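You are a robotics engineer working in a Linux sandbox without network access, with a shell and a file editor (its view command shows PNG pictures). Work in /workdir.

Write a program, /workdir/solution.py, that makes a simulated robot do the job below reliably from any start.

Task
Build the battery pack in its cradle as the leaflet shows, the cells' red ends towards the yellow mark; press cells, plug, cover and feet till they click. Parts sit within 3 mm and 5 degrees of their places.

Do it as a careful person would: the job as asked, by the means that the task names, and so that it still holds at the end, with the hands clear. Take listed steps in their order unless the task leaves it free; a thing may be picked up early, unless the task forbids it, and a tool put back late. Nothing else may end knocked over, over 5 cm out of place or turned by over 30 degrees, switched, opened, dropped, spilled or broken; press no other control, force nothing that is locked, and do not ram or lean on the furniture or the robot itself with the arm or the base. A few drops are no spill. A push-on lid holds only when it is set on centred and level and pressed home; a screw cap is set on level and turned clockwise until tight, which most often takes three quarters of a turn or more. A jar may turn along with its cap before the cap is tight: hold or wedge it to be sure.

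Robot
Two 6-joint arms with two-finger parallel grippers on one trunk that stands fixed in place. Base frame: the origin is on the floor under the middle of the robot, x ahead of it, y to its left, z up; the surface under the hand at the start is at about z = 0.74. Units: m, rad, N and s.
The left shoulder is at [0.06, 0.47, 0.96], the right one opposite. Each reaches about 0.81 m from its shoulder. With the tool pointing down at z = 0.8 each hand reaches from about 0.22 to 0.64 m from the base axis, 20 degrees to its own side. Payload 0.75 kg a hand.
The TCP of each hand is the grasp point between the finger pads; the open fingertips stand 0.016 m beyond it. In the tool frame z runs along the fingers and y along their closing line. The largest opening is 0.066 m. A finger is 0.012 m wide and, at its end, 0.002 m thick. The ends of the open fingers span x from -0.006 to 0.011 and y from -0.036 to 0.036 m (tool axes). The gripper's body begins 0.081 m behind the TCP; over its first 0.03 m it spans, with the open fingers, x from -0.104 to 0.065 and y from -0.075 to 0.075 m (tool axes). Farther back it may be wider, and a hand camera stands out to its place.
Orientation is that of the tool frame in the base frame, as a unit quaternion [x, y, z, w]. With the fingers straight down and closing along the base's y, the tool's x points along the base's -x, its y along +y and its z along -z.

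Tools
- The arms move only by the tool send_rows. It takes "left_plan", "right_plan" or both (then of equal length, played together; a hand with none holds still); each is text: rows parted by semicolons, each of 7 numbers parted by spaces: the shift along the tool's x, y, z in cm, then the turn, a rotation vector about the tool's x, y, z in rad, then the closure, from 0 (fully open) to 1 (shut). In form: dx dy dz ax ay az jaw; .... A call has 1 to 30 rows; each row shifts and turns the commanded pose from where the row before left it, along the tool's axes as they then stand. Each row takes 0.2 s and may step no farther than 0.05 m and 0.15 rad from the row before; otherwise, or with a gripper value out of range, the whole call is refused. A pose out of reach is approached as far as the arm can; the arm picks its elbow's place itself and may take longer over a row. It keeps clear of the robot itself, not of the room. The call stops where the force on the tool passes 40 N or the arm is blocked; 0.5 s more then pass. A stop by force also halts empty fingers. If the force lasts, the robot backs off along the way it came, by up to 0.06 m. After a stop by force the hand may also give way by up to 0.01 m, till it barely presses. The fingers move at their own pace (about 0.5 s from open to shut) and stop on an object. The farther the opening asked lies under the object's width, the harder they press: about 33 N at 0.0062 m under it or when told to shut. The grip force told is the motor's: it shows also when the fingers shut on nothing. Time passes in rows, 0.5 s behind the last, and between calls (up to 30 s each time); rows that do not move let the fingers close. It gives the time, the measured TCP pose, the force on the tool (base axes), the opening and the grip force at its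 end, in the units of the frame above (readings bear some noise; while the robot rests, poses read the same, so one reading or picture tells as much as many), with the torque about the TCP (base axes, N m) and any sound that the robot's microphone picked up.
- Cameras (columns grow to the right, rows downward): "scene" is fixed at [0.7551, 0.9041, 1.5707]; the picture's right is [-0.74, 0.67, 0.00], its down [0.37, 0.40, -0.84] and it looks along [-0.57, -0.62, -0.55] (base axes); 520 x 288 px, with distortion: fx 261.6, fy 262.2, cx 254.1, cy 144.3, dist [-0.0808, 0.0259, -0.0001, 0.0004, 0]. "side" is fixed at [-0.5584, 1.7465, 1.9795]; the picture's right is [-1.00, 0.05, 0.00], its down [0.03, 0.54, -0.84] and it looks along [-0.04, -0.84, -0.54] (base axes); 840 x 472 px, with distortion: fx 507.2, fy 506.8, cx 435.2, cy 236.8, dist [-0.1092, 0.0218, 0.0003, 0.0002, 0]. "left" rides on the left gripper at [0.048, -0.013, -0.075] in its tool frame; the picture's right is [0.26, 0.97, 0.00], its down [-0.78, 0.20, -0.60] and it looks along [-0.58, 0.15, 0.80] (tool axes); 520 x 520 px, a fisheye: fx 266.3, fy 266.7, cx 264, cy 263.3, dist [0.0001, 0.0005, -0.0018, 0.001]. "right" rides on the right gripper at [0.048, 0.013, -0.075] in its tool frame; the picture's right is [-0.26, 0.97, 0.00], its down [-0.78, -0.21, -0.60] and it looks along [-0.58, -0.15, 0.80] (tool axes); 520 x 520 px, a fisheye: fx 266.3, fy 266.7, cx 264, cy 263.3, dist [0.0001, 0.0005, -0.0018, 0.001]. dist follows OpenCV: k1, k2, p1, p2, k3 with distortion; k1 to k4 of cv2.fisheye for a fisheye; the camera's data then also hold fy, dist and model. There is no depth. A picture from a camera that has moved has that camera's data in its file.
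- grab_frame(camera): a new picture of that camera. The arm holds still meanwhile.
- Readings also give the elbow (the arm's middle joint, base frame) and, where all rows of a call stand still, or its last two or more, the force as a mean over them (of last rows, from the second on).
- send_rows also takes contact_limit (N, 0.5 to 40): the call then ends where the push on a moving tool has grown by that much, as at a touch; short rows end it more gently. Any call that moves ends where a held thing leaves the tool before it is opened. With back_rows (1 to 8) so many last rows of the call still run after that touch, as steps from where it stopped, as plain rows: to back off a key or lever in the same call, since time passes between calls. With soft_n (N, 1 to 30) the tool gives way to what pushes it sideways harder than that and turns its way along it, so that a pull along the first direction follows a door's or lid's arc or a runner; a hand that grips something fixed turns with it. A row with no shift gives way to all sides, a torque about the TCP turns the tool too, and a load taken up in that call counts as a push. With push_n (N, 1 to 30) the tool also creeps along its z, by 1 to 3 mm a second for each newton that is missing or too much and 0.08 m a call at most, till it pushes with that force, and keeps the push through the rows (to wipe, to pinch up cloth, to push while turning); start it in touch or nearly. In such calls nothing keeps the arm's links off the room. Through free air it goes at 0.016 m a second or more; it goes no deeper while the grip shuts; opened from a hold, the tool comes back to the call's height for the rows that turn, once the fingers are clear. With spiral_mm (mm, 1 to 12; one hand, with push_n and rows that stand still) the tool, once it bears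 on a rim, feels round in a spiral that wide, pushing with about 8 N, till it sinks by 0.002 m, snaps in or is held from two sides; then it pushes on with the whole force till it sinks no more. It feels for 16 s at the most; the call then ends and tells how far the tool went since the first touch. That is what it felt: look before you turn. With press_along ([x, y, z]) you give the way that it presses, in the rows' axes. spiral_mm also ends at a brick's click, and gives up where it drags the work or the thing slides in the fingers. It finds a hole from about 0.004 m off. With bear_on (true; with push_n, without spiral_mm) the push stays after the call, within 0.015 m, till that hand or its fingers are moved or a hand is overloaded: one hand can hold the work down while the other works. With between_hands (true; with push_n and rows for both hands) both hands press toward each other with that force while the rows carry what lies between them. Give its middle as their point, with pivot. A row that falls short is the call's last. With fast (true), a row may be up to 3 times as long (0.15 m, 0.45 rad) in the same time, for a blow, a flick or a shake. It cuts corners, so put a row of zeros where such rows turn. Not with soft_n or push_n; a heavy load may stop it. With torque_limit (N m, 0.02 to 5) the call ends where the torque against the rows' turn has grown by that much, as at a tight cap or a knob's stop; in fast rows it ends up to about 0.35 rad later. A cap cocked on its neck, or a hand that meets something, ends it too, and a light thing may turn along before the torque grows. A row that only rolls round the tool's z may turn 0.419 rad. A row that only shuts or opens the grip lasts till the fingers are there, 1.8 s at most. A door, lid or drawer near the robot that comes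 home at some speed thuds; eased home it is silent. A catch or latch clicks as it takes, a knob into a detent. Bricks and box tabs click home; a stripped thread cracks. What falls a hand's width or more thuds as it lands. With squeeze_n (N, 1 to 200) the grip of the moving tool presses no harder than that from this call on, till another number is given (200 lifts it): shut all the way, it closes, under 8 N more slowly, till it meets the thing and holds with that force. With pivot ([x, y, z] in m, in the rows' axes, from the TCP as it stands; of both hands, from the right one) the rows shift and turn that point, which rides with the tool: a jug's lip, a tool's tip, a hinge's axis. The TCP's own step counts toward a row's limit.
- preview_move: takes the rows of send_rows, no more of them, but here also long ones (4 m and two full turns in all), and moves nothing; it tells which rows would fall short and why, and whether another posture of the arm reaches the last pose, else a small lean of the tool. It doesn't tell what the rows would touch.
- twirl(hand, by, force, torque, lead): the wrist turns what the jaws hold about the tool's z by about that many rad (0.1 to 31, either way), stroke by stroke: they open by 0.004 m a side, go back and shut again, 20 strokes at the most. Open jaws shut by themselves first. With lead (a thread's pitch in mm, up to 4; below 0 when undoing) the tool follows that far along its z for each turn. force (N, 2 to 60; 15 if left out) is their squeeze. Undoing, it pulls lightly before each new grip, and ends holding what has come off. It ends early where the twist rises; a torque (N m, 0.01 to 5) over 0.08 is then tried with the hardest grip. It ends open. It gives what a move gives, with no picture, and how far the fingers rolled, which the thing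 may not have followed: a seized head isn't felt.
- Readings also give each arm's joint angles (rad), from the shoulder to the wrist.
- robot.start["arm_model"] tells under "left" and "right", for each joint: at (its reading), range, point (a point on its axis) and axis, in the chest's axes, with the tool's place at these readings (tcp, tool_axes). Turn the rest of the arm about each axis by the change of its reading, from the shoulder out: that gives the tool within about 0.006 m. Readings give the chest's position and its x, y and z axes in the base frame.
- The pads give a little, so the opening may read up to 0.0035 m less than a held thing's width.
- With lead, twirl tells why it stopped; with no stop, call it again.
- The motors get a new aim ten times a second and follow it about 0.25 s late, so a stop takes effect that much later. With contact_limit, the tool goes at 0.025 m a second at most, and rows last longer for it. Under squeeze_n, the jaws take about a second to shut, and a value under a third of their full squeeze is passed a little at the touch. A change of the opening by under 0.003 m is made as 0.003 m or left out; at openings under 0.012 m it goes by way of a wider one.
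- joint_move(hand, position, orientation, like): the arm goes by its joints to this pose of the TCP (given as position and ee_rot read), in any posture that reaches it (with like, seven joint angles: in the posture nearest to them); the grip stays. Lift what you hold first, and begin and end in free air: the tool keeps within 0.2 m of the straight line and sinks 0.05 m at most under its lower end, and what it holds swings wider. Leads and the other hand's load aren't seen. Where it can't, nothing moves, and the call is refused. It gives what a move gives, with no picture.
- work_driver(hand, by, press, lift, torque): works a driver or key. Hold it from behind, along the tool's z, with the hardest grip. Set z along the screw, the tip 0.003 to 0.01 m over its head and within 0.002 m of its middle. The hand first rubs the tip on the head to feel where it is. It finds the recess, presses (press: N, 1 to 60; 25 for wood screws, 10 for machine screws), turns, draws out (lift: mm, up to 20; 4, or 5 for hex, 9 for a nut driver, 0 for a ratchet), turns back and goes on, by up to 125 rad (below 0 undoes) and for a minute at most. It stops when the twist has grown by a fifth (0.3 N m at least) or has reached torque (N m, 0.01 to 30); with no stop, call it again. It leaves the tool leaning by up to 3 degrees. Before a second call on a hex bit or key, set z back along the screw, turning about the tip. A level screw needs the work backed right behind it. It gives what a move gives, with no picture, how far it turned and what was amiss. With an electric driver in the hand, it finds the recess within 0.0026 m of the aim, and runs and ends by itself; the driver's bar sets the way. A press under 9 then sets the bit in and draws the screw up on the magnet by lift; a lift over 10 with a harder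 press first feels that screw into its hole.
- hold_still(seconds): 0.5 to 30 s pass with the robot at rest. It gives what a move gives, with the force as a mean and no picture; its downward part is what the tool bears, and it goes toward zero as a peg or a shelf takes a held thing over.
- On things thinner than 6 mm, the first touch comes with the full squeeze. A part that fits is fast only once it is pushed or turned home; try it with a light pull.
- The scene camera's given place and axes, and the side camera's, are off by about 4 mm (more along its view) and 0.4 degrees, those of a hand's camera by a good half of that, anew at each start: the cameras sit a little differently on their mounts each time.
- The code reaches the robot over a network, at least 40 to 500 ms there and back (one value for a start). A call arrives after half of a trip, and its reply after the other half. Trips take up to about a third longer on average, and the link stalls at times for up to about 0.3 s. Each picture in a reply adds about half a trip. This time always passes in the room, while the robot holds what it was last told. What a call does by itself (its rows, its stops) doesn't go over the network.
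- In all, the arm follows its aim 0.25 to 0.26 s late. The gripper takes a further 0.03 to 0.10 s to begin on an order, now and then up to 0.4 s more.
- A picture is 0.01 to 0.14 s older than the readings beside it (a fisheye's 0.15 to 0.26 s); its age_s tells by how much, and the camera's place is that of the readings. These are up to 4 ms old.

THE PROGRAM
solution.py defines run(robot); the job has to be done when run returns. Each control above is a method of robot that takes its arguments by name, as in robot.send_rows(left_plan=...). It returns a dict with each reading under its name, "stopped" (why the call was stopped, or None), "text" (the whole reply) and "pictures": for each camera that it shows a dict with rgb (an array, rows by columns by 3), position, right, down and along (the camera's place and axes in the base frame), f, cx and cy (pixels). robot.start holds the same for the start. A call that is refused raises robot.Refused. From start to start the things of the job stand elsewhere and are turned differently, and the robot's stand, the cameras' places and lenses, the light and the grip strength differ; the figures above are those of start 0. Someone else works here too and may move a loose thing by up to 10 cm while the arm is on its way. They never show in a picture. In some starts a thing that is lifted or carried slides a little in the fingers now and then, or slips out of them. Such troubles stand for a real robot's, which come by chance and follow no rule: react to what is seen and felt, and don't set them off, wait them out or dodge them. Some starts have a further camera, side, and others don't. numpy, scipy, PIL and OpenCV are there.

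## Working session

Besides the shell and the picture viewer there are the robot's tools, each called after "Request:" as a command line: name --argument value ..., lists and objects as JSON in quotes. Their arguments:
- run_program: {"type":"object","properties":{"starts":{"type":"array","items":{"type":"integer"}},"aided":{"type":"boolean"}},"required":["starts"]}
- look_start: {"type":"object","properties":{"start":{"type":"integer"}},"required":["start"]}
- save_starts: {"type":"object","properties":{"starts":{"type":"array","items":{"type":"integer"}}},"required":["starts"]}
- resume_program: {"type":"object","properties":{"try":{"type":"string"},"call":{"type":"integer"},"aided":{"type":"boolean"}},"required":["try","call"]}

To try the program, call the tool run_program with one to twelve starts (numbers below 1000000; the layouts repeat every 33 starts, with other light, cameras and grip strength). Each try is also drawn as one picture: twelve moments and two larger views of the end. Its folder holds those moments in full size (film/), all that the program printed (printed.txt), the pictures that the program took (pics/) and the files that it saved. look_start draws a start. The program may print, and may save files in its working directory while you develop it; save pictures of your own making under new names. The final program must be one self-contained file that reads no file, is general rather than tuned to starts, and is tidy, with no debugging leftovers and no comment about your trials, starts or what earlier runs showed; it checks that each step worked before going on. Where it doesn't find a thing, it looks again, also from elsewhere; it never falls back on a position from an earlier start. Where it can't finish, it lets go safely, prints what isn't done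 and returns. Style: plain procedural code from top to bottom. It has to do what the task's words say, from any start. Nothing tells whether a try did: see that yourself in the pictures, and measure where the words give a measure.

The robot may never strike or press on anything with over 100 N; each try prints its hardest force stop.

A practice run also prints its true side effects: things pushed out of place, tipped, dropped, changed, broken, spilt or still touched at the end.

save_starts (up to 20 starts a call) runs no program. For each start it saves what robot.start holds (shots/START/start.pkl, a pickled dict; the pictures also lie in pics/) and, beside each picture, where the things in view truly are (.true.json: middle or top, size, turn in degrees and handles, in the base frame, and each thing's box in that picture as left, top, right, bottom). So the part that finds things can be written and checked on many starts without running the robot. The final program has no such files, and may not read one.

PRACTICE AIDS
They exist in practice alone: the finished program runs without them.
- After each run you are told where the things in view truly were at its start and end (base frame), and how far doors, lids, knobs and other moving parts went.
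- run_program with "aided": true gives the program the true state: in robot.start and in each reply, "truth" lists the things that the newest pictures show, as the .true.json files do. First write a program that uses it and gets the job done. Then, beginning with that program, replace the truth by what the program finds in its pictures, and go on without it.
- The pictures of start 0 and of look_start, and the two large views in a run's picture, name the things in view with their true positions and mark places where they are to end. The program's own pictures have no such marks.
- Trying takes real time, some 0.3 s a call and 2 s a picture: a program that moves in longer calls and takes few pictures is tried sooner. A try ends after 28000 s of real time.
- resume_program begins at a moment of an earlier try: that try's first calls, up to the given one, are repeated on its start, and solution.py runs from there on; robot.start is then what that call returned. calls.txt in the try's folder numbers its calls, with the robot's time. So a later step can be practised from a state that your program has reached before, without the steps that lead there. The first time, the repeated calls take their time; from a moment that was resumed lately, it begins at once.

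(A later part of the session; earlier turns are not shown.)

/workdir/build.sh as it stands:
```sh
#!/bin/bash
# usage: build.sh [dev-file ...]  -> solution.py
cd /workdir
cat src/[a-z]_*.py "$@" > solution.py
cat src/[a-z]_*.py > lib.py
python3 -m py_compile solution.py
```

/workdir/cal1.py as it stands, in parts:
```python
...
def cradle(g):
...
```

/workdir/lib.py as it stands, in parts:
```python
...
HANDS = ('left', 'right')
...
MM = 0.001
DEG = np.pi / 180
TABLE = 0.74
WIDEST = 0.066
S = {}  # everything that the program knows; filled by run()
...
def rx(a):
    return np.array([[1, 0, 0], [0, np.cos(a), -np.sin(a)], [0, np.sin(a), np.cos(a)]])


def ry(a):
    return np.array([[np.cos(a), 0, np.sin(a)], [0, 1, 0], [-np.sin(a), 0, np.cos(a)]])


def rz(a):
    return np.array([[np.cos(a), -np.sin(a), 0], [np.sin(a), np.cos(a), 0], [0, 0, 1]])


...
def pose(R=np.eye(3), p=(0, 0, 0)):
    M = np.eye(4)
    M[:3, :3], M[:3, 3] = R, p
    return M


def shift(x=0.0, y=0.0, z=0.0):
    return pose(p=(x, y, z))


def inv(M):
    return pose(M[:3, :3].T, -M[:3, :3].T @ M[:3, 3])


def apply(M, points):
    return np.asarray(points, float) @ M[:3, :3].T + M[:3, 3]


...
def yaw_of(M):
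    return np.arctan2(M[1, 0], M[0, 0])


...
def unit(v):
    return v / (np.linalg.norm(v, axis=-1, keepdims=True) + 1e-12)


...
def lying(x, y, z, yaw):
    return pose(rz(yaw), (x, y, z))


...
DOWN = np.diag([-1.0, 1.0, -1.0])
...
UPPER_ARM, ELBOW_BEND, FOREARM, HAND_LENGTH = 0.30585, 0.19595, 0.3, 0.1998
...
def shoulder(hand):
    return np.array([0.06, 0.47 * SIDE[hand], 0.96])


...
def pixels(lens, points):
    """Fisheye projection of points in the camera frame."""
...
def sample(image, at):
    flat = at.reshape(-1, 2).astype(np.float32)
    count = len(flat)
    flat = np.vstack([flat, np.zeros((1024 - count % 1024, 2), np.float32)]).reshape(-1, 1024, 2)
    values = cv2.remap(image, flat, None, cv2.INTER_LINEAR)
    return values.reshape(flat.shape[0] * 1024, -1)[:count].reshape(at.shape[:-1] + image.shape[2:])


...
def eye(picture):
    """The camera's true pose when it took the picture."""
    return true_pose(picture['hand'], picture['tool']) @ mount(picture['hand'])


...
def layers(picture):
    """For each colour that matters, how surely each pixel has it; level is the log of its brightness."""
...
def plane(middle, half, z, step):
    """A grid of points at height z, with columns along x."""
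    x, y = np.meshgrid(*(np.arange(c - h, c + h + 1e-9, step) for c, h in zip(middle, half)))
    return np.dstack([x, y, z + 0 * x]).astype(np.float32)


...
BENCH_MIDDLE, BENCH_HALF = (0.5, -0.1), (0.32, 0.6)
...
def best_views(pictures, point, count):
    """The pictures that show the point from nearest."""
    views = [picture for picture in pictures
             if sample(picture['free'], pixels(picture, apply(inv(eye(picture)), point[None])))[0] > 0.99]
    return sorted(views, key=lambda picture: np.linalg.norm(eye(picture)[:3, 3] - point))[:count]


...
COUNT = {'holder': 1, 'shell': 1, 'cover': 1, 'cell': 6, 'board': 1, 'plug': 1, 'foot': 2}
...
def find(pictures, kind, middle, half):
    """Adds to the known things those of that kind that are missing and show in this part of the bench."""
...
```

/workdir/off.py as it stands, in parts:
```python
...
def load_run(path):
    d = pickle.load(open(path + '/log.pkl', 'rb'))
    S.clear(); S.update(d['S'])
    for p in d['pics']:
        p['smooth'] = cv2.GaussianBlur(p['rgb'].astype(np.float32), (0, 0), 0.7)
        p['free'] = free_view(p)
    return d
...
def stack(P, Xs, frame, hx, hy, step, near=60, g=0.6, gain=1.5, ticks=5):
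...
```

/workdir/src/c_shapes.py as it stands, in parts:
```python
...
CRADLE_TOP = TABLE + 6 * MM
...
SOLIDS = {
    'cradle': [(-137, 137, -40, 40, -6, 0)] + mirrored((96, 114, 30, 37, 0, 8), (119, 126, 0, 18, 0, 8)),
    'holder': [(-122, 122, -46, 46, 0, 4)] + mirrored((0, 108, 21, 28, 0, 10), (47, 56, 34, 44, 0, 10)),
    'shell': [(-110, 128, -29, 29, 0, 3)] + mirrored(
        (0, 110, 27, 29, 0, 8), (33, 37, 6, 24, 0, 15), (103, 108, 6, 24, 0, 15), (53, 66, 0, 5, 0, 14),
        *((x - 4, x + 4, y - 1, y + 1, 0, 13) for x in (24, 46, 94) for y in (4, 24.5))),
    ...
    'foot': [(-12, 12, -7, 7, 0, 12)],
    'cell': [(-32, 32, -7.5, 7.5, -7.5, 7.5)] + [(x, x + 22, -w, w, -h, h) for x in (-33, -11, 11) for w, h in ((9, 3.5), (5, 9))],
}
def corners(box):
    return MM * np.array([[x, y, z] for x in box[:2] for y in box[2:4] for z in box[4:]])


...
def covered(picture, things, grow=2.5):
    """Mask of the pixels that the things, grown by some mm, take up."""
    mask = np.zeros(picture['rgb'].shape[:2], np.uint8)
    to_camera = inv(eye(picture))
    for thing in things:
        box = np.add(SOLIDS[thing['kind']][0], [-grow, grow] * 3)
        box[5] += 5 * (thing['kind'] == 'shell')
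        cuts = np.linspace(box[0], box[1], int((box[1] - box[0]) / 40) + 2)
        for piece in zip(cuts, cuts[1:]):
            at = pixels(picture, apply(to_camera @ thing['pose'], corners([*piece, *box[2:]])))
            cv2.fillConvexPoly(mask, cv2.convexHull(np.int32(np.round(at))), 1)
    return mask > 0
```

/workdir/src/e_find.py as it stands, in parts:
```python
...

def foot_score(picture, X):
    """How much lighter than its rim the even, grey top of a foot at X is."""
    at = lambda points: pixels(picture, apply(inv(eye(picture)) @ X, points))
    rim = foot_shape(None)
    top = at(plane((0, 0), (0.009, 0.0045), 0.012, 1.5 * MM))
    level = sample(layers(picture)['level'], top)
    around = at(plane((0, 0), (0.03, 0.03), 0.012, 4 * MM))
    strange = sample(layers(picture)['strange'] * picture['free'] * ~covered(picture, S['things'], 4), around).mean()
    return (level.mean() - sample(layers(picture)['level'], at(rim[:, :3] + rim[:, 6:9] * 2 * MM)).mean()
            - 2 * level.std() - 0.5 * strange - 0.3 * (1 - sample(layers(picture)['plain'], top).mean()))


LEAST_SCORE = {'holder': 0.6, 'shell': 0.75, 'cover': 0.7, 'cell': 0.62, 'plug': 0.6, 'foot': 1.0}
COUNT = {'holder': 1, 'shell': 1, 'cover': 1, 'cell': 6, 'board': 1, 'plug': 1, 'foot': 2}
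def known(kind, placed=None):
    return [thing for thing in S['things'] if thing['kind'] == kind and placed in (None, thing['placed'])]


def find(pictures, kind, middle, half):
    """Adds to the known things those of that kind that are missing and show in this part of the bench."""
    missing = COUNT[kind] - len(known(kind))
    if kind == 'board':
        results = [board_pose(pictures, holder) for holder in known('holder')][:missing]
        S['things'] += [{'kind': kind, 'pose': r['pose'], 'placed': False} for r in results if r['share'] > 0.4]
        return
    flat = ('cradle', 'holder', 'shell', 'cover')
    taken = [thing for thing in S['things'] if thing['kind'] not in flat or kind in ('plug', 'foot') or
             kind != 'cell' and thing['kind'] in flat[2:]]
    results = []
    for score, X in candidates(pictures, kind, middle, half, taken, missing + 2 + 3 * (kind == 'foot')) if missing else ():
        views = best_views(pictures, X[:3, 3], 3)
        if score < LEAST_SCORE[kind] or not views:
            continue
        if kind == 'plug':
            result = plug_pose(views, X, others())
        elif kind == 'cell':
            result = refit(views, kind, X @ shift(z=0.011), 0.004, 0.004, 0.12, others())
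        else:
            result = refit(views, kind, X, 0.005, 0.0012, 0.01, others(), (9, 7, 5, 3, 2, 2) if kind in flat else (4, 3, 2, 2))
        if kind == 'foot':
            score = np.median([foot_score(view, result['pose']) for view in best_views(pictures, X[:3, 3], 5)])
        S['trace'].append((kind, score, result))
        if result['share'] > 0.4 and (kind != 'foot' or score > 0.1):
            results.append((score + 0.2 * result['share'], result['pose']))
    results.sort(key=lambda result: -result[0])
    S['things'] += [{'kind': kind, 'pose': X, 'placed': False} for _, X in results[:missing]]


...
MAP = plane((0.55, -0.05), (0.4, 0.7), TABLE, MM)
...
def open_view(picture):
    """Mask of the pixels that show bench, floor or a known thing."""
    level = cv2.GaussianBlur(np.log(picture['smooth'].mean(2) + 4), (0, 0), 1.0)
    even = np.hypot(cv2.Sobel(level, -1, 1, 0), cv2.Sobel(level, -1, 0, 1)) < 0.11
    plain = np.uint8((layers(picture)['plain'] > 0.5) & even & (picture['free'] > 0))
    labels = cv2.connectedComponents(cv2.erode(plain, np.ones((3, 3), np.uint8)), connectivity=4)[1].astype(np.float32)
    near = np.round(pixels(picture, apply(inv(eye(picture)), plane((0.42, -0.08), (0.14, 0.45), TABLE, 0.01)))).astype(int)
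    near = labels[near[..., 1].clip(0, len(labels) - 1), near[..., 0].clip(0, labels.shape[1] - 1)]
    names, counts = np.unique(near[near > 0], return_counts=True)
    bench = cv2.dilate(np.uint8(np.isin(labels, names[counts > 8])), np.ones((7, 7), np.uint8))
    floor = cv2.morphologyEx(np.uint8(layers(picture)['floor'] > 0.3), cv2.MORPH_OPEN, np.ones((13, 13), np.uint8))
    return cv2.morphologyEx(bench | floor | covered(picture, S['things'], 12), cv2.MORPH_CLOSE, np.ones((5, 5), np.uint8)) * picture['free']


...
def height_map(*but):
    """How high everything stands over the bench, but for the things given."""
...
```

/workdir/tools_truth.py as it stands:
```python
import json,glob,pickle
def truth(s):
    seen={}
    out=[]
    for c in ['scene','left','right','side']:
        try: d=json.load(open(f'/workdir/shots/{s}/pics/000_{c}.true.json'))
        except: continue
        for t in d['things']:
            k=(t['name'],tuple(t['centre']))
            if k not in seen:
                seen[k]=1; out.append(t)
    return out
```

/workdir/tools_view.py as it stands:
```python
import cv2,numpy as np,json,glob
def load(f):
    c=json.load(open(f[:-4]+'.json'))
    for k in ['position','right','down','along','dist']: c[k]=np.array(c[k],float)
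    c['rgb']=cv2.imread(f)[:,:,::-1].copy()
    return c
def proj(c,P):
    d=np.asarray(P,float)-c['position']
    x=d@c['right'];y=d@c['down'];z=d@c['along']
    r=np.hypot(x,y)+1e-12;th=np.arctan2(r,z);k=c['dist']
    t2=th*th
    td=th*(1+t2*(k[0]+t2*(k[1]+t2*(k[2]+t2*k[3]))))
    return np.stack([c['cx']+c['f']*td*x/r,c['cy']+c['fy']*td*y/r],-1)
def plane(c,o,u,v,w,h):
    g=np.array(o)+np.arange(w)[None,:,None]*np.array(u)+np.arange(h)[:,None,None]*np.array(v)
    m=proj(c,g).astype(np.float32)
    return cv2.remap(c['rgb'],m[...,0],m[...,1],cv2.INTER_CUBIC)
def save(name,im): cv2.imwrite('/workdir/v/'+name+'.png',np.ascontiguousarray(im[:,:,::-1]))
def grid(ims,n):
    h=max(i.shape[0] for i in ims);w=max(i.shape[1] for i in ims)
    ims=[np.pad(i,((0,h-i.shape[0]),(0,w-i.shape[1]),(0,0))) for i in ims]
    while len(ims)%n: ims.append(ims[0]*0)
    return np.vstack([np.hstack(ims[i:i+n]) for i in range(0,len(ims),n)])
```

View /workdir/v/a.png

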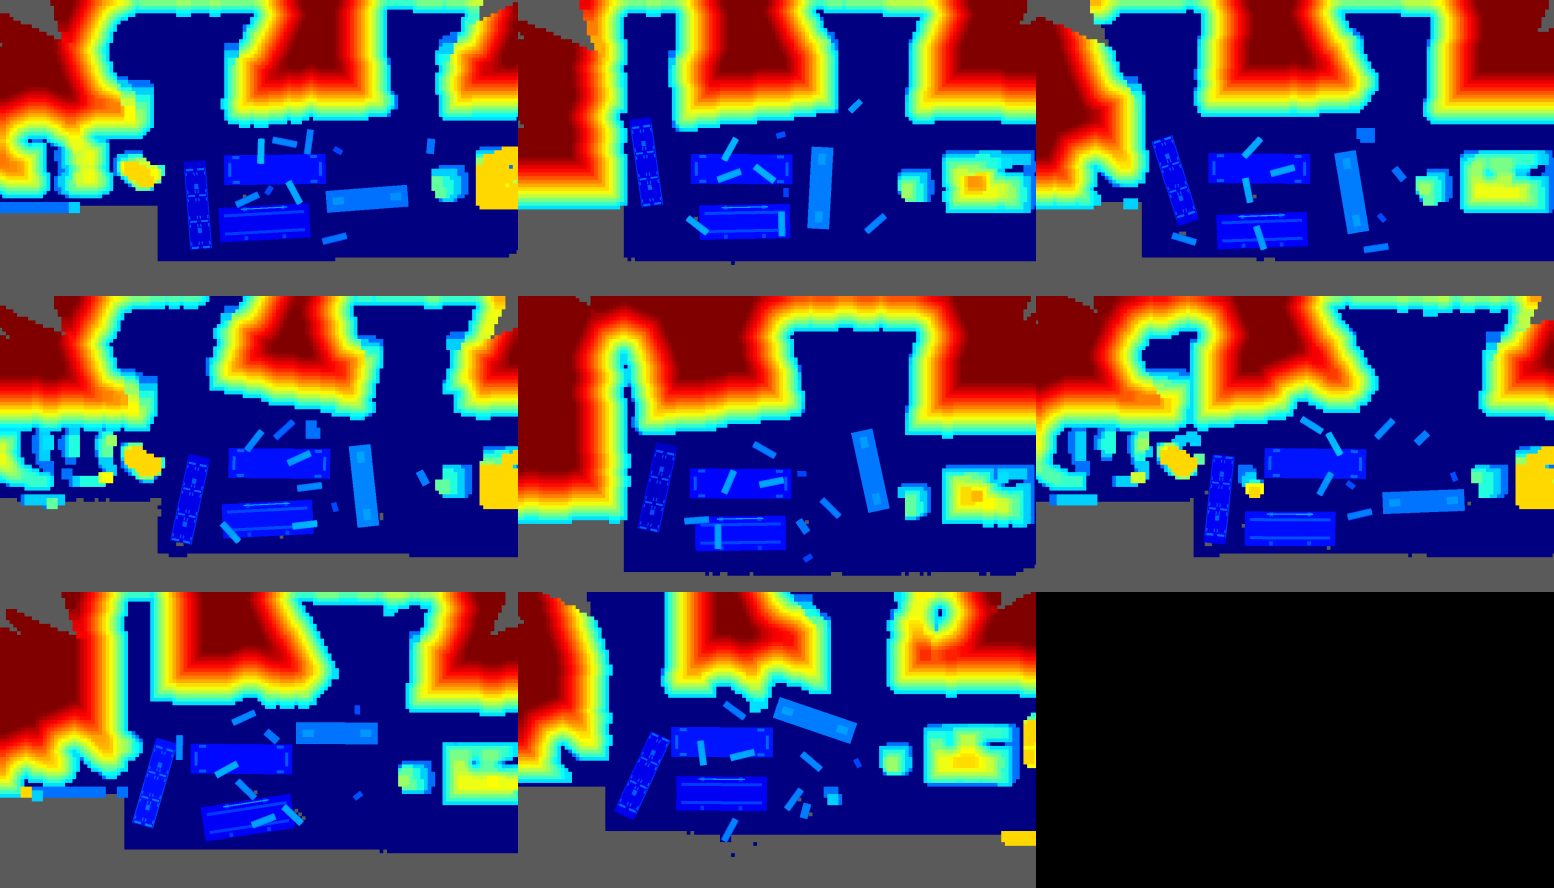

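```bash
cd /workdir && cat > /tmp/a.py <<'E'
from off import *
from tools_truth import truth
for s in (0,1,2,10,22,27):
    d=load_run(f'data/{s}'); P=d['pics'][:8]; T=truth(s); S['things']=[dict(kind='cradle',pose=S['cradle'],placed=True)]; S['trace']=[]
    for k in list(COUNT)[:-1]: find(P,k,BENCH_MIDDLE,BENCH_HALF)
    S['trace']=[]; find(P,'foot',BENCH_MIDDLE,BENCH_HALF); S['things']=[t for t in S['things'] if t['kind']!='foot']
    for kind,sc,r in S['trace'][:6]:
        X=r['pose']; e=min([np.linalg.norm(X[:2,3]-t['centre'][:2]) for t in T if t['name']=='rubber foot'])
        F=[]
        for p in best_views(P,X[:3,3],4):
            at=lambda q:pixels(p,apply(inv(eye(p))@X,q))
            L=np.log(p['smooth']+4); top=sample(L,at(plane((0,0),(.009,.0045),.012,.0015))).reshape(-1,3)
            a=np.linspace(0,6.28,40); ring=at(np.c_[np.cos(a)*.028,np.sin(a)*.025,0*a]); ok=sample(layers(p)['plain']*p['free'],ring)>.5
            rg=np.median(sample(L,ring)[ok],0) if ok.sum()>3 else top.mean(0)
            dlt=top.mean(0)-rg
            v=apply(inv(X),eye(p)[:3,3]); sides=[]
            for ax,sg,hl in((0,1,.012),(0,-1,.012),(1,1,.007),(1,-1,.007)):
                if (v[ax]*sg-hl)/v[2]>.25:
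                    q=np.zeros((5,3)); q[:,ax]=sg*hl; q[:,1-ax]=np.linspace(-.7,.7,5)*(.019-hl); q[:,2]=.006; sides.append(sample(L,at(q)).mean()-top.mean())
            F.append([100*((dlt[0]+dlt[2])/2-dlt[1]),100*(dlt[0]-dlt[2]),100*dlt.mean(),100*top.mean(1).std(),ok.mean()*100,100*max(sides) if sides else np.nan])
        print(s,'T' if e<.025 else '-',(X[:2,3]*100).round(),f'{sc:.2f} {r["share"]:.2f}',len(F),np.nanmedian(F,0).round(1))
E
./py /tmp/a.py 2>/dev/null
```

```text
0 - [61. 28.] -0.13 0.50 4 [  0.8   2.8   6.3  10.9  91.2 -23.1]
0 T [44. -8.] 0.18 0.94 4 [  0.6   2.3   4.    3.   67.5 -76.1]
0 T [ 54. -26.] 0.12 0.73 4 [  1.1   0.6  -7.9   1.8 100.  -48.9]
0 - [68. 27.] -0.05 0.51 3 [ 0.6  2.4  7.1  4.3 90.   0. ]
0 - [66. 27.] -0.04 0.48 3 [-1.   3.4  9.9  5.4 92.5 -3. ]
0 - [62. 27.] -0.01 0.48 4 [ -0.5   6.9   4.9   4.2  91.2 -13.8]
1 T [43. -7.] 0.18 0.91 4 [  1.1   0.6  -3.5   1.8  75.  -90.4]
1 - [ 64. -42.] -0.08 0.49 4 [ -0.2   6.6  15.   11.8  92.5 -26.1]
1 - [62. 41.] 0.09 0.70 1 [  0.    7.6  25.6   4.1  97.5 -35.8]
1 - [53. 49.] -0.20 0.35 2 [ -0.    2.6 -30.9  10.6  43.8  -9. ]
1 - [ 64. -44.] -0.17 0.38 4 [ -0.2   5.9   5.8  16.4  88.8 -13.3]
1 T [59. -6.] 0.13 0.49 4 [  1.    1.4  -9.2   1.6 100.  -69.9]
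2 - [62. 42.] 0.07 0.77 1 [  3.3   4.   26.    6.6  82.5 -28.7]
2 T [ 36. -28.] 0.21 0.76 3 [  1.2   0.2  -4.6   2.1 100.  -51.1]
2 - [69. 41.] 0.02 0.51 2 [  0.6   7.8  16.6   4.2  91.2 -12.1]
2 - [61. 46.] -0.10 0.48 2 [  0.1   3.6  -1.3   8.2  66.2 -14.4]
2 - [63. 41.] -0.02 0.38 1 [-0.5  9.5 17.4  7.1 82.5 -1.2]
2 T [ 58. -24.] 0.05 0.56 4 [  1.4   0.6 -10.2   2.  100.  -63. ]
10 - [63. 41.] 0.02 0.67 2 [  0.4   6.2  13.8   4.   75.  -12.4]
10 T [ 47. -12.] 0.11 0.72 4 [  1.    0.8  -8.5   2.3  88.8 -81.5]
10 T [ 24. -13.] 0.18 0.87 3 [  0.8   0.2  -9.1   2.7 100.  -52.5]
10 - [57. 41.] -0.05 0.75 2 [  0.1   3.   18.2   8.   87.5 -38.2]
10 - [60. 41.] 0.02 0.60 2 [ -0.2   3.3  13.6   2.   78.8 -10.7]
10 - [47. 49.] -0.36 0.43 3 [-0.7 -0.6 -1.3  8.4 52.5  6.8]
22 - [62. 37.] -0.24 0.48 3 [ 1.6  2.8  7.3 10.2 60.  -9.8]
22 - [62. 41.] -0.06 0.45 1 [ -1.6   4.9  13.3  13.2  75.  -31.1]
22 T [ 40. -32.] 0.13 0.47 4 [  1.1  -0.   -7.2   2.2  85.  -42.8]
22 - [ 80. -68.] 0.08 0.53 1 [ 0.4 -1.3 -1.8  5.  72.5  4.8]
22 T [ 63. -32.] 0.13 0.72 4 [  1.    0.7  -3.4   2.1  73.8 -40.9]
22 - [64. 36.] -0.03 0.45 4 [-0.9  9.3 10.9  4.7 61.2 -4.7]
27 - [67. 47.] 0.07 0.63 1 [  0.5   4.9  14.8   4.3  92.5 -23.1]
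27 T [ 49. -27.] 0.17 0.72 4 [  1.1   0.2  -6.2   2.9 100.  -57.7]
27 T [ 40. -21.] 0.06 0.71 4 [  1.1  -0.2  -8.7   3.3  72.5 -55.8]
27 - [68. 47.] 0.01 0.38 1 [ 0.8  5.8 19.6  3.5 92.5  1.4]
27 - [74. 46.] 0.01 0.61 2 [  0.6   4.6   7.1   3.2  76.2 -16.3]
27 - [70. 47.] 0.05 0.48 1 [ -0.2   6.5  13.4   1.6 100.  -11. ]
```

```bash
cd /workdir && python3 - <<'E'
s=open('src/e_find.py').read()
a=s.index("def foot_score"); b=s.index("LEAST_SCORE =")
s=s[:a]+'''def foot_score(pictures, X):
    """Near 1 if X has an even top of about the bench's grey, a little pinker, and dark sides."""
    features = []
    for picture in pictures:
        at = lambda points: pixels(picture, apply(inv(eye(picture)) @ X, points))
        colour = lambda points: np.log(sample(picture['smooth'], at(points)) + 4).reshape(-1, 3)
        top = colour(plane((0, 0), (0.009, 0.0045), 0.012, 1.5 * MM))
        ring = np.array([[0.028 * np.cos(a), 0.025 * np.sin(a), 0] for a in np.linspace(0, 2 * np.pi, 40)])
        bare = sample(layers(picture)['plain'] * picture['free'], at(ring)) > 0.5
        r, g, b = top.mean(0) - np.median(colour(ring)[bare] if bare.sum() > 3 else top, 0)
        viewer = apply(inv(X), eye(picture)[:3, 3])
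        sides = [colour(np.array([side])).mean() - top.mean() for side in MM * np.array([(12, 0, 6), (-12, 0, 6), (0, 7, 6), (0, -7, 6)])
                 if (viewer - side)[:2] @ unit(side[:2]) > 0.25 * viewer[2]]
        features.append([((r + b) / 2 - g - 0.011) / 0.01, (r - b - 0.006) / 0.022, (g + 0.05) / 0.09,
                         max(top.mean(1).std() - 0.025, 0) / 0.015, max(max(sides, default=-0.45) + 0.45, 0) / 0.15])
    return 1 - np.square(np.median(features, 0)).sum() / 10


'''+s[b:]
s=s.replace("score = np.median([foot_score(view, result['pose']) for view in best_views(pictures, X[:3, 3], 5)])","score = foot_score(best_views(pictures, X[:3, 3], 4), result['pose'])")
s=s.replace("(kind != 'foot' or score > 0.1)","score > 0.45")
s=s.replace("covered(picture, S['things'], 12)","covered(picture, S['things'], 10)")
open('src/e_find.py','w').write(s)
s=open('src/c_shapes.py').read()
s=s.replace("""    'cell': [(-32, 32, -7.5, 7.5, -7.5, 7.5)] + [(x, x + 22, -w, w, -h, h) for x in (-33, -11, 11) for w, h in ((9, 3.5), (5, 9))],""",
"""    'cell': [(-32, 32, -6.8, 6.8, -6.8, 6.8)] + [(x, x + 22, -w, w, -h, h) for x in (-33, -11, 11) for w, h in ((9, 3.5), (3.5, 9))],""")
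s=s.replace("""        box = np.add(SOLIDS[thing['kind']][0], [-grow, grow] * 3)
""","""        box = np.add(SOLIDS[thing['kind']][0], np.array([-1, 1] * 3) * (grow + 1.5 * (thing['kind'] == 'cell')))
""")
open('src/c_shapes.py','w').write(s)
E
cat > src/f_plan.py <<'E'


# ---------------------------------------------------------------- planning grasps

TIP = MM * np.array([[8.7, 0, 16.8], [0, 0, 15.4]])  # the corners of a fingertip


def gripper_points(width):
    """Points on the fingers at that opening, and points on the body, in the tool frame."""
    fingers = []
    for back in (0, 2, 4, 7, 10, 14, 19, 25, 32, 40, 50, 60):
        near, far, out = 8.7 + 0.1 * back, -0.29 * back, 2 + 0.78 * back
        rim = np.array([(far, 0), (far, 2 + 0.1 * back), (near - 8, out), (near, out), (near, 0), (far, 0)])
        fingers += [(*(a + (b - a) * t), 16.3 - back) for a, b in zip(rim, rim[1:]) for t in (0, 0.33, 0.67)]
    fingers = MM * np.array(fingers) + [0, width / 2, 0]
    body = [(x, y, z) for x in np.linspace(-104, 65, 10) for y in np.linspace(-75, 75, 9) for z in (-81, -111)
            if z == -81 or x in (-104, 65) or abs(y) == 75]
    body += [(x, y, -64) for x in (35, 50, 65) for y in (-30, -10, 10, 30)]
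    body += [(x, y, z) for x in (-45, 0, 45) for y in (-40, 0, 40) for z in (-160, -200, -240)]
    return np.vstack([fingers, fingers * [1, -1, 1]]), MM * np.array(body)


def grasp(turn, pitch, along, lowest):
    """The tool in a thing's frame: turned about z and leaning between its fingers by these degrees,
    its tips so many mm along the thing and their lowest corner at that height."""
    R = rz(turn * DEG) @ ry(pitch * DEG) @ DOWN
    tip = TIP @ R.T
    return pose(R, np.array([along, 0, lowest]) * MM - [*tip.mean(0)[:2], tip[:, 2].min()])


def grasps(turns, pitches, alongs, lowest):
    return [grasp(turn, pitch, along, lowest) for turn in turns for pitch in pitches for along in alongs]


PITCHES = range(-42, 37, 6)
GRASPS = {
    'shell': grasps((0, 180), PITCHES, range(-75, 76, 15), 1.5),
    'cover': grasps((0, 180), PITCHES, range(-75, 76, 15), 4),
    'cell': grasps((0, 180), PITCHES, (-12, -8, -4, 0, 4, 8, 12), -4.5),
    'board': grasps((0, 180), PITCHES, (-30, -15, 0, 15, 30), 12),
    'plug': [pose(ry(a * DEG) @ rz(turn * DEG) @ DOWN) @ shift(-0.004, 0, -0.012) for a in range(-180, 180, 6) for turn in (0, 180)],
    'foot': grasps((0, 180, 90, 270), PITCHES, (0,), 5.2),
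}
GRASPS = {kind: np.array(poses) for kind, poses in GRASPS.items()}
THICKNESS = {'shell': (0, 0.058), 'cover': (0, 0.058), 'cell': (0, 0.018), 'board': (0, 0.002), 'plug': (0, 0.04), 'foot': (0.024, 0.014)}
LEEWAY = 0.011  # by how much the fingers open beyond a thing to take it


def thickness(kind, G):
    """How thick the thing is between the fingers, for a grasp G."""
    return THICKNESS[kind][int(abs(G[1, 1]) > 0.7)]


def terrain(*but):
    """The height map, widened a little and a lot."""
    heights = height_map(*but)
    return [cv2.dilate(heights, cv2.getStructuringElement(cv2.MORPH_ELLIPSE, (size, size))) for size in (3, 9, 25)]


def sinking(heights, poses, points):
    """For each pose, how deep the lowest of its points lies under the map."""
    moved = (points @ poses[:, :3, :3].transpose(0, 2, 1) + poses[:, None, :3, 3] - MAP[0, 0]).astype(np.float32)
    u, v = (np.clip(moved[..., i] / MM + 0.5, 0, heights.shape[1 - i] - 1).astype(int) for i in (0, 1))
    return (heights[v, u] - moved[..., 2]).max(1)


def reach_cost(hand, poses):
    """Infinite for poses out of reach, and growing with the tool's lean and towards the arm's limits."""
    wrist = poses[:, :3, 3] - poses[:, :3, 2] * HAND_LENGTH - shoulder(hand)
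    distance = np.linalg.norm(wrist, axis=1)
    heading = np.arctan2(wrist[:, 1], wrist[:, 0])
    dip = np.arctan2(-wrist[:, 2], np.hypot(wrist[:, 0], wrist[:, 1])) + np.arccos(np.clip(distance / (UPPER_ARM + FOREARM), 0, 1))
    forearm = np.stack([np.cos(heading) * np.cos(dip), np.sin(heading) * np.cos(dip), -np.sin(dip)], 1)
    local = np.einsum('nij,ni->nj', poses[:, :3, :3], forearm)
    roll = np.abs(np.arctan2(local[:, 1], -local[:, 0]))
    lean = np.arccos(np.clip(-poses[:, 2, 2], -1, 1))
    cost = 0.6 * (lean / (30 * DEG)) ** 2 + np.clip((distance - 0.585) / 0.012, 0, None) ** 2 + np.clip((roll - 2.5) / 0.3, 0, None) ** 2
    return np.where((distance < 0.599) & (distance > 0.24) & (local[:, 2] < 0.88) & (roll < 2.8) & (lean < 50 * DEG), cost, np.inf)


def touch_cost(maps, poses, width):
    """Grows with how near the gripper, at that opening, comes to anything."""
    fingers, body = gripper_points(min(width, WIDEST))
    deep = lambda heights, points, margin, most: np.clip((sinking(heights, poses, points) + margin) / MM, 0, most)
    return (0.8 * deep(maps[0], fingers, 0, 15) + 0.15 * deep(maps[1], fingers, 0, 15)
            + 0.4 * deep(maps[1], body, 0.004, 30) + 0.08 * deep(maps[2], body, 0.015, 30))


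def variants(kind, X, rolls, either_way):
    """The poses that stand for the same place."""
    if kind == 'cell':
        return [X @ pose(rx(roll * DEG)) for roll in rolls]
    return [X, X @ pose(rz(np.pi))] if either_way and kind in ('cover', 'board', 'foot') else [X]


def stand_costs(hand, kind, places, maps, leeway):
    """For each grasp, the least cost of holding the thing at one of the places, and which place that is."""
    G = GRASPS[kind]
    poses = (np.array(places)[:, None] @ G).reshape(-1, 4, 4)
    cost = reach_cost(hand, poses)
    widths = np.tile([thickness(kind, g) for g in G], len(places)) if maps else []
    for width in np.unique(widths):
        chosen = np.isfinite(cost) & (widths == width)
        if chosen.any():
            cost[chosen] += touch_cost(maps, poses[chosen], width + leeway)
    cost = cost.reshape(len(places), -1)
    return cost.min(0), cost.argmin(0)


PICK_ROLLS = (0, -12, 12, -24, 24, -36, 36)
SEAT_ROLLS = (0, -7, 7, -14, 14, -21, 21)


def pick_costs(kind, X, maps):
    """For each hand: the cost of each grasp on a thing at X, and the thing's pose that goes with it."""
    places = variants(kind, X, PICK_ROLLS, False)
    tips = (GRASPS[kind] @ [*TIP.mean(0), 1])[:, 0]
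    off_centre = (tips / (0.012 if kind == 'cell' else 0.045)) ** 2 * (0.3 if kind == 'cell' else 1.0)
    costs = {hand: stand_costs(hand, kind, places, maps, LEEWAY) for hand in HANDS}
    return {hand: (cost + off_centre, np.array(places)[which]) for hand, (cost, which) in costs.items()}


def put_costs(kind, places, maps, weight=1.0):
    costs = {hand: stand_costs(hand, kind, places, maps, 0.003) for hand in HANDS}
    return {hand: (weight * cost, np.array(places)[which]) for hand, (cost, which) in costs.items()}


def best_move(kind, picks, puts):
    """The cheapest way to take a thing from one place to the other with one grasp."""
    hand = min(HANDS, key=lambda hand: (picks[hand][0] + puts[hand][0]).min())
    total = picks[hand][0] + puts[hand][0]
    i = total.argmin()
    return {'cost': total[i], 'hand': hand, 'grasp': GRASPS[kind][i], 'from': picks[hand][1][i], 'to': puts[hand][1][i]}


def resting(kind, X, x, y, yaw):
    """The pose of a thing that lies like X, at that spot on the bench."""
    R = rz(yaw - yaw_of(X @ pose(rz(np.pi / 2)))) @ X[:3, :3] if kind == 'plug' else rz(yaw)
    low = 0.009 if kind == 'cell' else -(corners(SOLIDS[kind][0]) @ R.T)[:, 2].min()
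    return pose(R, (x, y, TABLE + low))


def free_spots(kind, heights):
    """Spots on the bare bench with room for the thing and the fingers: (x, y, room) each."""
    room = cv2.distanceTransform(np.uint8(S['bare'] & (heights < MM))[::2, ::2], cv2.DIST_L2, 3)[::10, ::10] * 2 * MM
    places = MAP[::20, ::20]
    near = np.hypot(places[..., 0] - 0.06, np.abs(places[..., 1]) - 0.47) < 0.64
    chosen = near & (room > {'cell': 0.036, 'plug': 0.036, 'foot': 0.026}.get(kind, 0.04))
    return np.c_[places[chosen][:, :2], room[chosen]]


def has_room(kind, X, heights):
    box = np.add(SOLIDS[kind][0], [-10, 10, -12, 12, 0, 0])
    points = plane((0, 0), (box[1] * MM, box[3] * MM), 0, 4 * MM).reshape(-1, 3)
    return sinking(np.where(S['bare'], heights, 1), X[None], points)[0] < MM - (X[2, 3] - TABLE)


def plug_turn(X):
    """The turn about its length (y) that brings the plug one quarter nearer to standing."""
    angle = np.arctan2(X[2, 0], X[2, 2])
    return 0.0 if abs(angle) < 45 * DEG else np.sign(angle) * np.pi / 2


def plan_detour(thing, picks, seat_puts, maps):
    """The cheapest move to a spot on the bench, from where the thing goes on to its seat."""
    kind, X = thing['kind'], thing['pose']
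    turn = plug_turn(X) if kind == 'plug' else 0.0
    if kind == 'plug':
        X = X @ pose(ry(turn))
    spots = free_spots(kind, maps[0])
    spots = spots[np.random.default_rng(len(spots)).permutation(len(spots))[:70]]

    def judge(rest, room, maps):
        places = variants(kind, rest, (0, -12, 12, -24, 24), False)
        if turn:
            places = [resting(kind, rest @ pose(ry(-turn * lean / 90)), *rest[:2, 3], yaw_of(rest @ pose(rz(np.pi / 2))))
                      for lean in (18,)]
        first = best_move(kind, picks, put_costs(kind, places, maps))
        ready = kind != 'plug' or not plug_turn(rest)
        then = best_move(kind, pick_costs(kind, rest, maps), seat_puts)['cost'] if ready else 0.0
        way = np.linalg.norm(rest[:2, 3] - X[:2, 3]) + 0.5 * np.linalg.norm(rest[:2, 3] - S['cradle'][:2, 3])
        return dict(first, cost=first['cost'] + min(then, 30) + 2 * way + 0.04 / room, rest=rest, room=room, spot=True)

    rough = [judge(resting(kind, X, x, y, yaw), room, None) for x, y, room in spots for yaw in np.arange(0, 360, 30) * DEG]
    rough = [plan for plan in sorted(rough, key=lambda plan: plan['cost']) if np.isfinite(plan['cost'])]
    fine = []
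    for plan in rough:
        if len(fine) < 20 and has_room(kind, plan['rest'], maps[0]):
            fine.append(judge(plan['rest'], plan['room'], maps))
    return min(fine, key=lambda plan: plan['cost'], default={'cost': np.inf})


def plan_seating(things, seats, park=False):
    """The best next move that brings one of the things towards one of the seats, or off the cradle."""
    kind = things[0]['kind']
    maps = terrain()
    puts = [put_costs(kind, variants(kind, seat, SEAT_ROLLS, True), maps, 1.5) for seat in seats]
    plans, starts = [], []
    for thing in things:
        own = terrain(thing)
        picks = pick_costs(kind, thing['pose'], own)
        starts.append((min(picks[hand][0].min() for hand in HANDS), thing, picks, own))
        plans += [dict(best_move(kind, picks, put), thing=thing, seat=i, spot=False) for i, put in enumerate(puts) if not park]
    ease = [min(put[hand][0].min() for hand in HANDS) for put in puts]
    best = min(plans, key=lambda plan: plan['cost'] - ease[plan['seat']], default={'cost': np.inf, 'seat': 0})
    if best['cost'] - ease[best['seat']] > 5:
        _, thing, picks, own = min(starts, key=lambda start: start[0])
        detour = plan_detour(thing, picks, puts[best['seat']], own)
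        if detour['cost'] + 2 < best['cost']:
            return dict(detour, thing=thing, seat=best['seat'])
    return best


# ---------------------------------------------------------------- the seats, in the shell's frame

FAR_ROW = [shift(x, 0.01425, 0.0118) for x in (-0.07, 0, 0.07)]
NEAR_ROW = [shift(x, -0.01425, 0.0118) for x in (-0.07, 0, 0.07)]
BOARD_SEAT = shift(z=0.0025)
PLUG_SEAT = shift(0.119, 0, 0.0137)
COVER_SEAT = shift(z=0.008)
FOOT_SEATS = [COVER_SEAT @ shift(x, 0, 0.0162) for x in (-0.078, 0.078)]
SHELL_SEAT = shift(-0.009)  # in the cradle's frame


def in_the_way(thing):
    """Whether a loose thing lies where the shell has to go."""
    line = apply(inv(S['cradle']) @ thing['pose'], np.linspace(-1, 1, 9)[:, None] * [SOLIDS[thing['kind']][0][1] * MM, 0, 0])
    return (np.abs(line[:, :2]) < (0.135, 0.05)).all(1).any()
E
./build.sh; cat > tplan.py <<'E'
from off import *
from tools_truth import truth
import time,sys
def fake_world(s):
    T=truth(s); S.clear(); S['things']=[]
    g=lambda n:[t for t in T if t['name']==n]
    h=g('cell holder'); b=g('protection board')[0]
    L=g('leaflet'); drive=g('laptop drive'); fan=g('dusty fan')
    dx,dy=(np.array(drive[0]['centre'][:2])-[0.492,0.275]) if drive else (np.array(fan[0]['centre'][:2])-[0.447,-0.57])
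    S['cradle']=lying(0.493+dx,-0.10+dy,CRADLE_TOP,-np.pi/2)
    add=lambda k,X,p=False:S['things'].append(dict(kind=k,pose=X,placed=p))
    add('cradle',S['cradle'],True)
    at=lambda t,z:lying(*t['centre'][:2],z,t['yaw']*DEG)
    for t in h: add('holder',at(t,TABLE))
    add('board',at(b,0.744)); add('shell',at(g('battery shell')[0],TABLE)@shift(-0.009)); add('cover',at(g('battery cover')[0],TABLE))
    for t in g('battery cell'): add('cell',at(t,t['centre'][2]))
    for t in g('rubber foot'): add('foot',at(t,TABLE))
    for t in g('plug block'): add('plug',at(t,0.748)@pose(rz(np.pi)@ry(-np.pi/2)))
    x,y=MAP[...,0]-dx,MAP[...,1]-dy; H=np.zeros(x.shape,np.float32)
    lx,ly,ya=(L[0]['centre'][0]-dx,L[0]['centre'][1]-dy,(L[0]['yaw']+90)*DEG) if L else (0.75,-0.14,0)
    u=(x-lx)*np.cos(ya)+(y-ly)*np.sin(ya)+0.105; v=-(x-lx)*np.sin(ya)+(y-ly)*np.cos(ya)
    H=np.where((u>0)&(abs(v)<0.22),np.minimum(0.015+1.8*u,0.27),H)
    H=np.where((np.hypot(x-0.492,y-0.275)<0.05),0.12,H); H=np.where(np.hypot(x-.447,y+.57)<0.04,0.03,H); H=np.where((y<-0.64)|(y>0.25)&(x>0.6),0.08,H)
    S['strangers']=H.astype(np.float32); S['bare']=(H==0)&(x>0.255)&((y<0.2)|(x>0.42))
def simulate(s):
    fake_world(s); out=[]; t0=time.time()
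    def do(things,seats,park=False):
        for k in range(4):
            p=plan_seating(things,seats,park)
            if not np.isfinite(p['cost']): out.append(things[0]['kind']+':FAIL'); things[0]['placed']=True; return 0
            lean=lambda M:int(np.degrees(np.arccos(min(1,-(M@p['grasp'])[2,2]))))
            out.append(f"{things[0]['kind'][:2]}{'>' if p['spot'] else ':'}{p['hand'][0].upper()}{p['cost']:.0f}({lean(p['from'])},{lean(p['to'])})")
            p['thing']['pose']=p['rest'] if p['spot'] else seats[p['seat']]
            if park: return
            if not p['spot']: p['thing']['placed']=True; return p['seat']
    sh=S['cradle']@SHELL_SEAT
    while True:
        w=[t for t in known('cell',False) if in_the_way(t)]
        if not w: break
        do(w,[sh@FAR_ROW[1]],True)
    do(known('shell'),[sh])
    for kind,row in (('cell',FAR_ROW),('cell',NEAR_ROW),('board',[BOARD_SEAT]),('plug',[PLUG_SEAT]),('cover',[COVER_SEAT]),('foot',FOOT_SEATS)):
        seats=[sh@x for x in row]
        while seats and known(kind,False): seats.pop(do(known(kind,False),seats) or 0)
    print(s,(S['cradle'][:2,3]*100).round(),' '.join(out),round(time.time()-t0),flush=True)
for s in sys.argv[1:]: simulate(int(s))
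E
./py tplan.py 0 1 27 & ./py tplan.py 13 18 9; wait
```

```text
0 [ 49. -10.] ce>R1(0,0) ce>R2(0,0) ce>R2(13,13) sh:L3(36,36) ce:R0(0,7) ce:R0(0,7) ce:R1(6,15) ce:R2(11,0) ce:R2(11,0) ce:L5(29,19) bo:R3(0,0) pl>R4(30,42) pl:R0(0,0) co:R0(0,0) fo:R0(0,0) fo:R1(18,18) 18
13 [54. -5.] ce>R12(11,0) ce>R12(0,24) ce>R12(18,18) sh>L6(11,11) sh:L4(36,36) ce:R0(11,18) ce:R0(0,7) ce:L1(11,24) ce:R3(11,13) ce:L3(11,13) ce>L10(36,6) ce:R3(21,19) bo:R3(18,18) pl>R3(36,36) pl:R0(0,0) co:R1(18,18) fo:R0(6,6) fo>R3(11,11) fo:L1(24,24) 26
1 [49.  5.] ce>L2(0,0) ce>L2(16,11) ce>L2(11,11) sh:L5(42,42) ce:L0(0,7) ce:L0(0,7) ce:R0(6,15) ce:L2(0,0) ce:L2(11,0) ce:L3(21,19) bo:L3(6,6) pl>R3(36,36) pl:R0(6,6) co:R2(29,29) fo:R1(18,18) fo>R3(24,24) fo:L1(18,18) 20
18 [54. -0.] ce>L3(11,11) sh>L3(0,0) sh:L2(29,29) ce:L0(0,14) ce:R0(6,15) ce:L1(18,27) ce:R3(13,9) ce:L4(0,14) ce>R6(16,11) ce:R4(24,24) bo:L3(29,29) pl>R3(36,36) pl:R0(6,6) co:R3(18,18) fo:R1(18,18) fo>R4(36,36) fo:L0(11,11) 18
9 [44. 10.] ce>L2(0,0) sh:L0(0,0) ce:L0(0,7) ce:L0(0,7) ce:L0(0,7) ce:L2(11,0) ce:R3(16,13) ce:L7(36,0) bo:L3(0,0) pl>R3(36,36) pl:R0(6,6) co:R2(29,29) fo:L0(0,0) 10
27 [54. 10.] ce>L1(6,6) ce>L2(13,6) sh:L0(6,6) ce:L0(6,9) ce:L0(0,7) ce:L1(11,24) ce:L3(21,19) ce>R4(0,0) ce:L3(13,6) ce:L8(36,6) bo:L3(11,11) pl>R6(48,24) pl:R2(36,36) co>R4(11,11) co:L3(36,36) fo>R2(0,0) fo:L1(18,18) fo>R2(0,0) fo:L1(29,29) 26
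```

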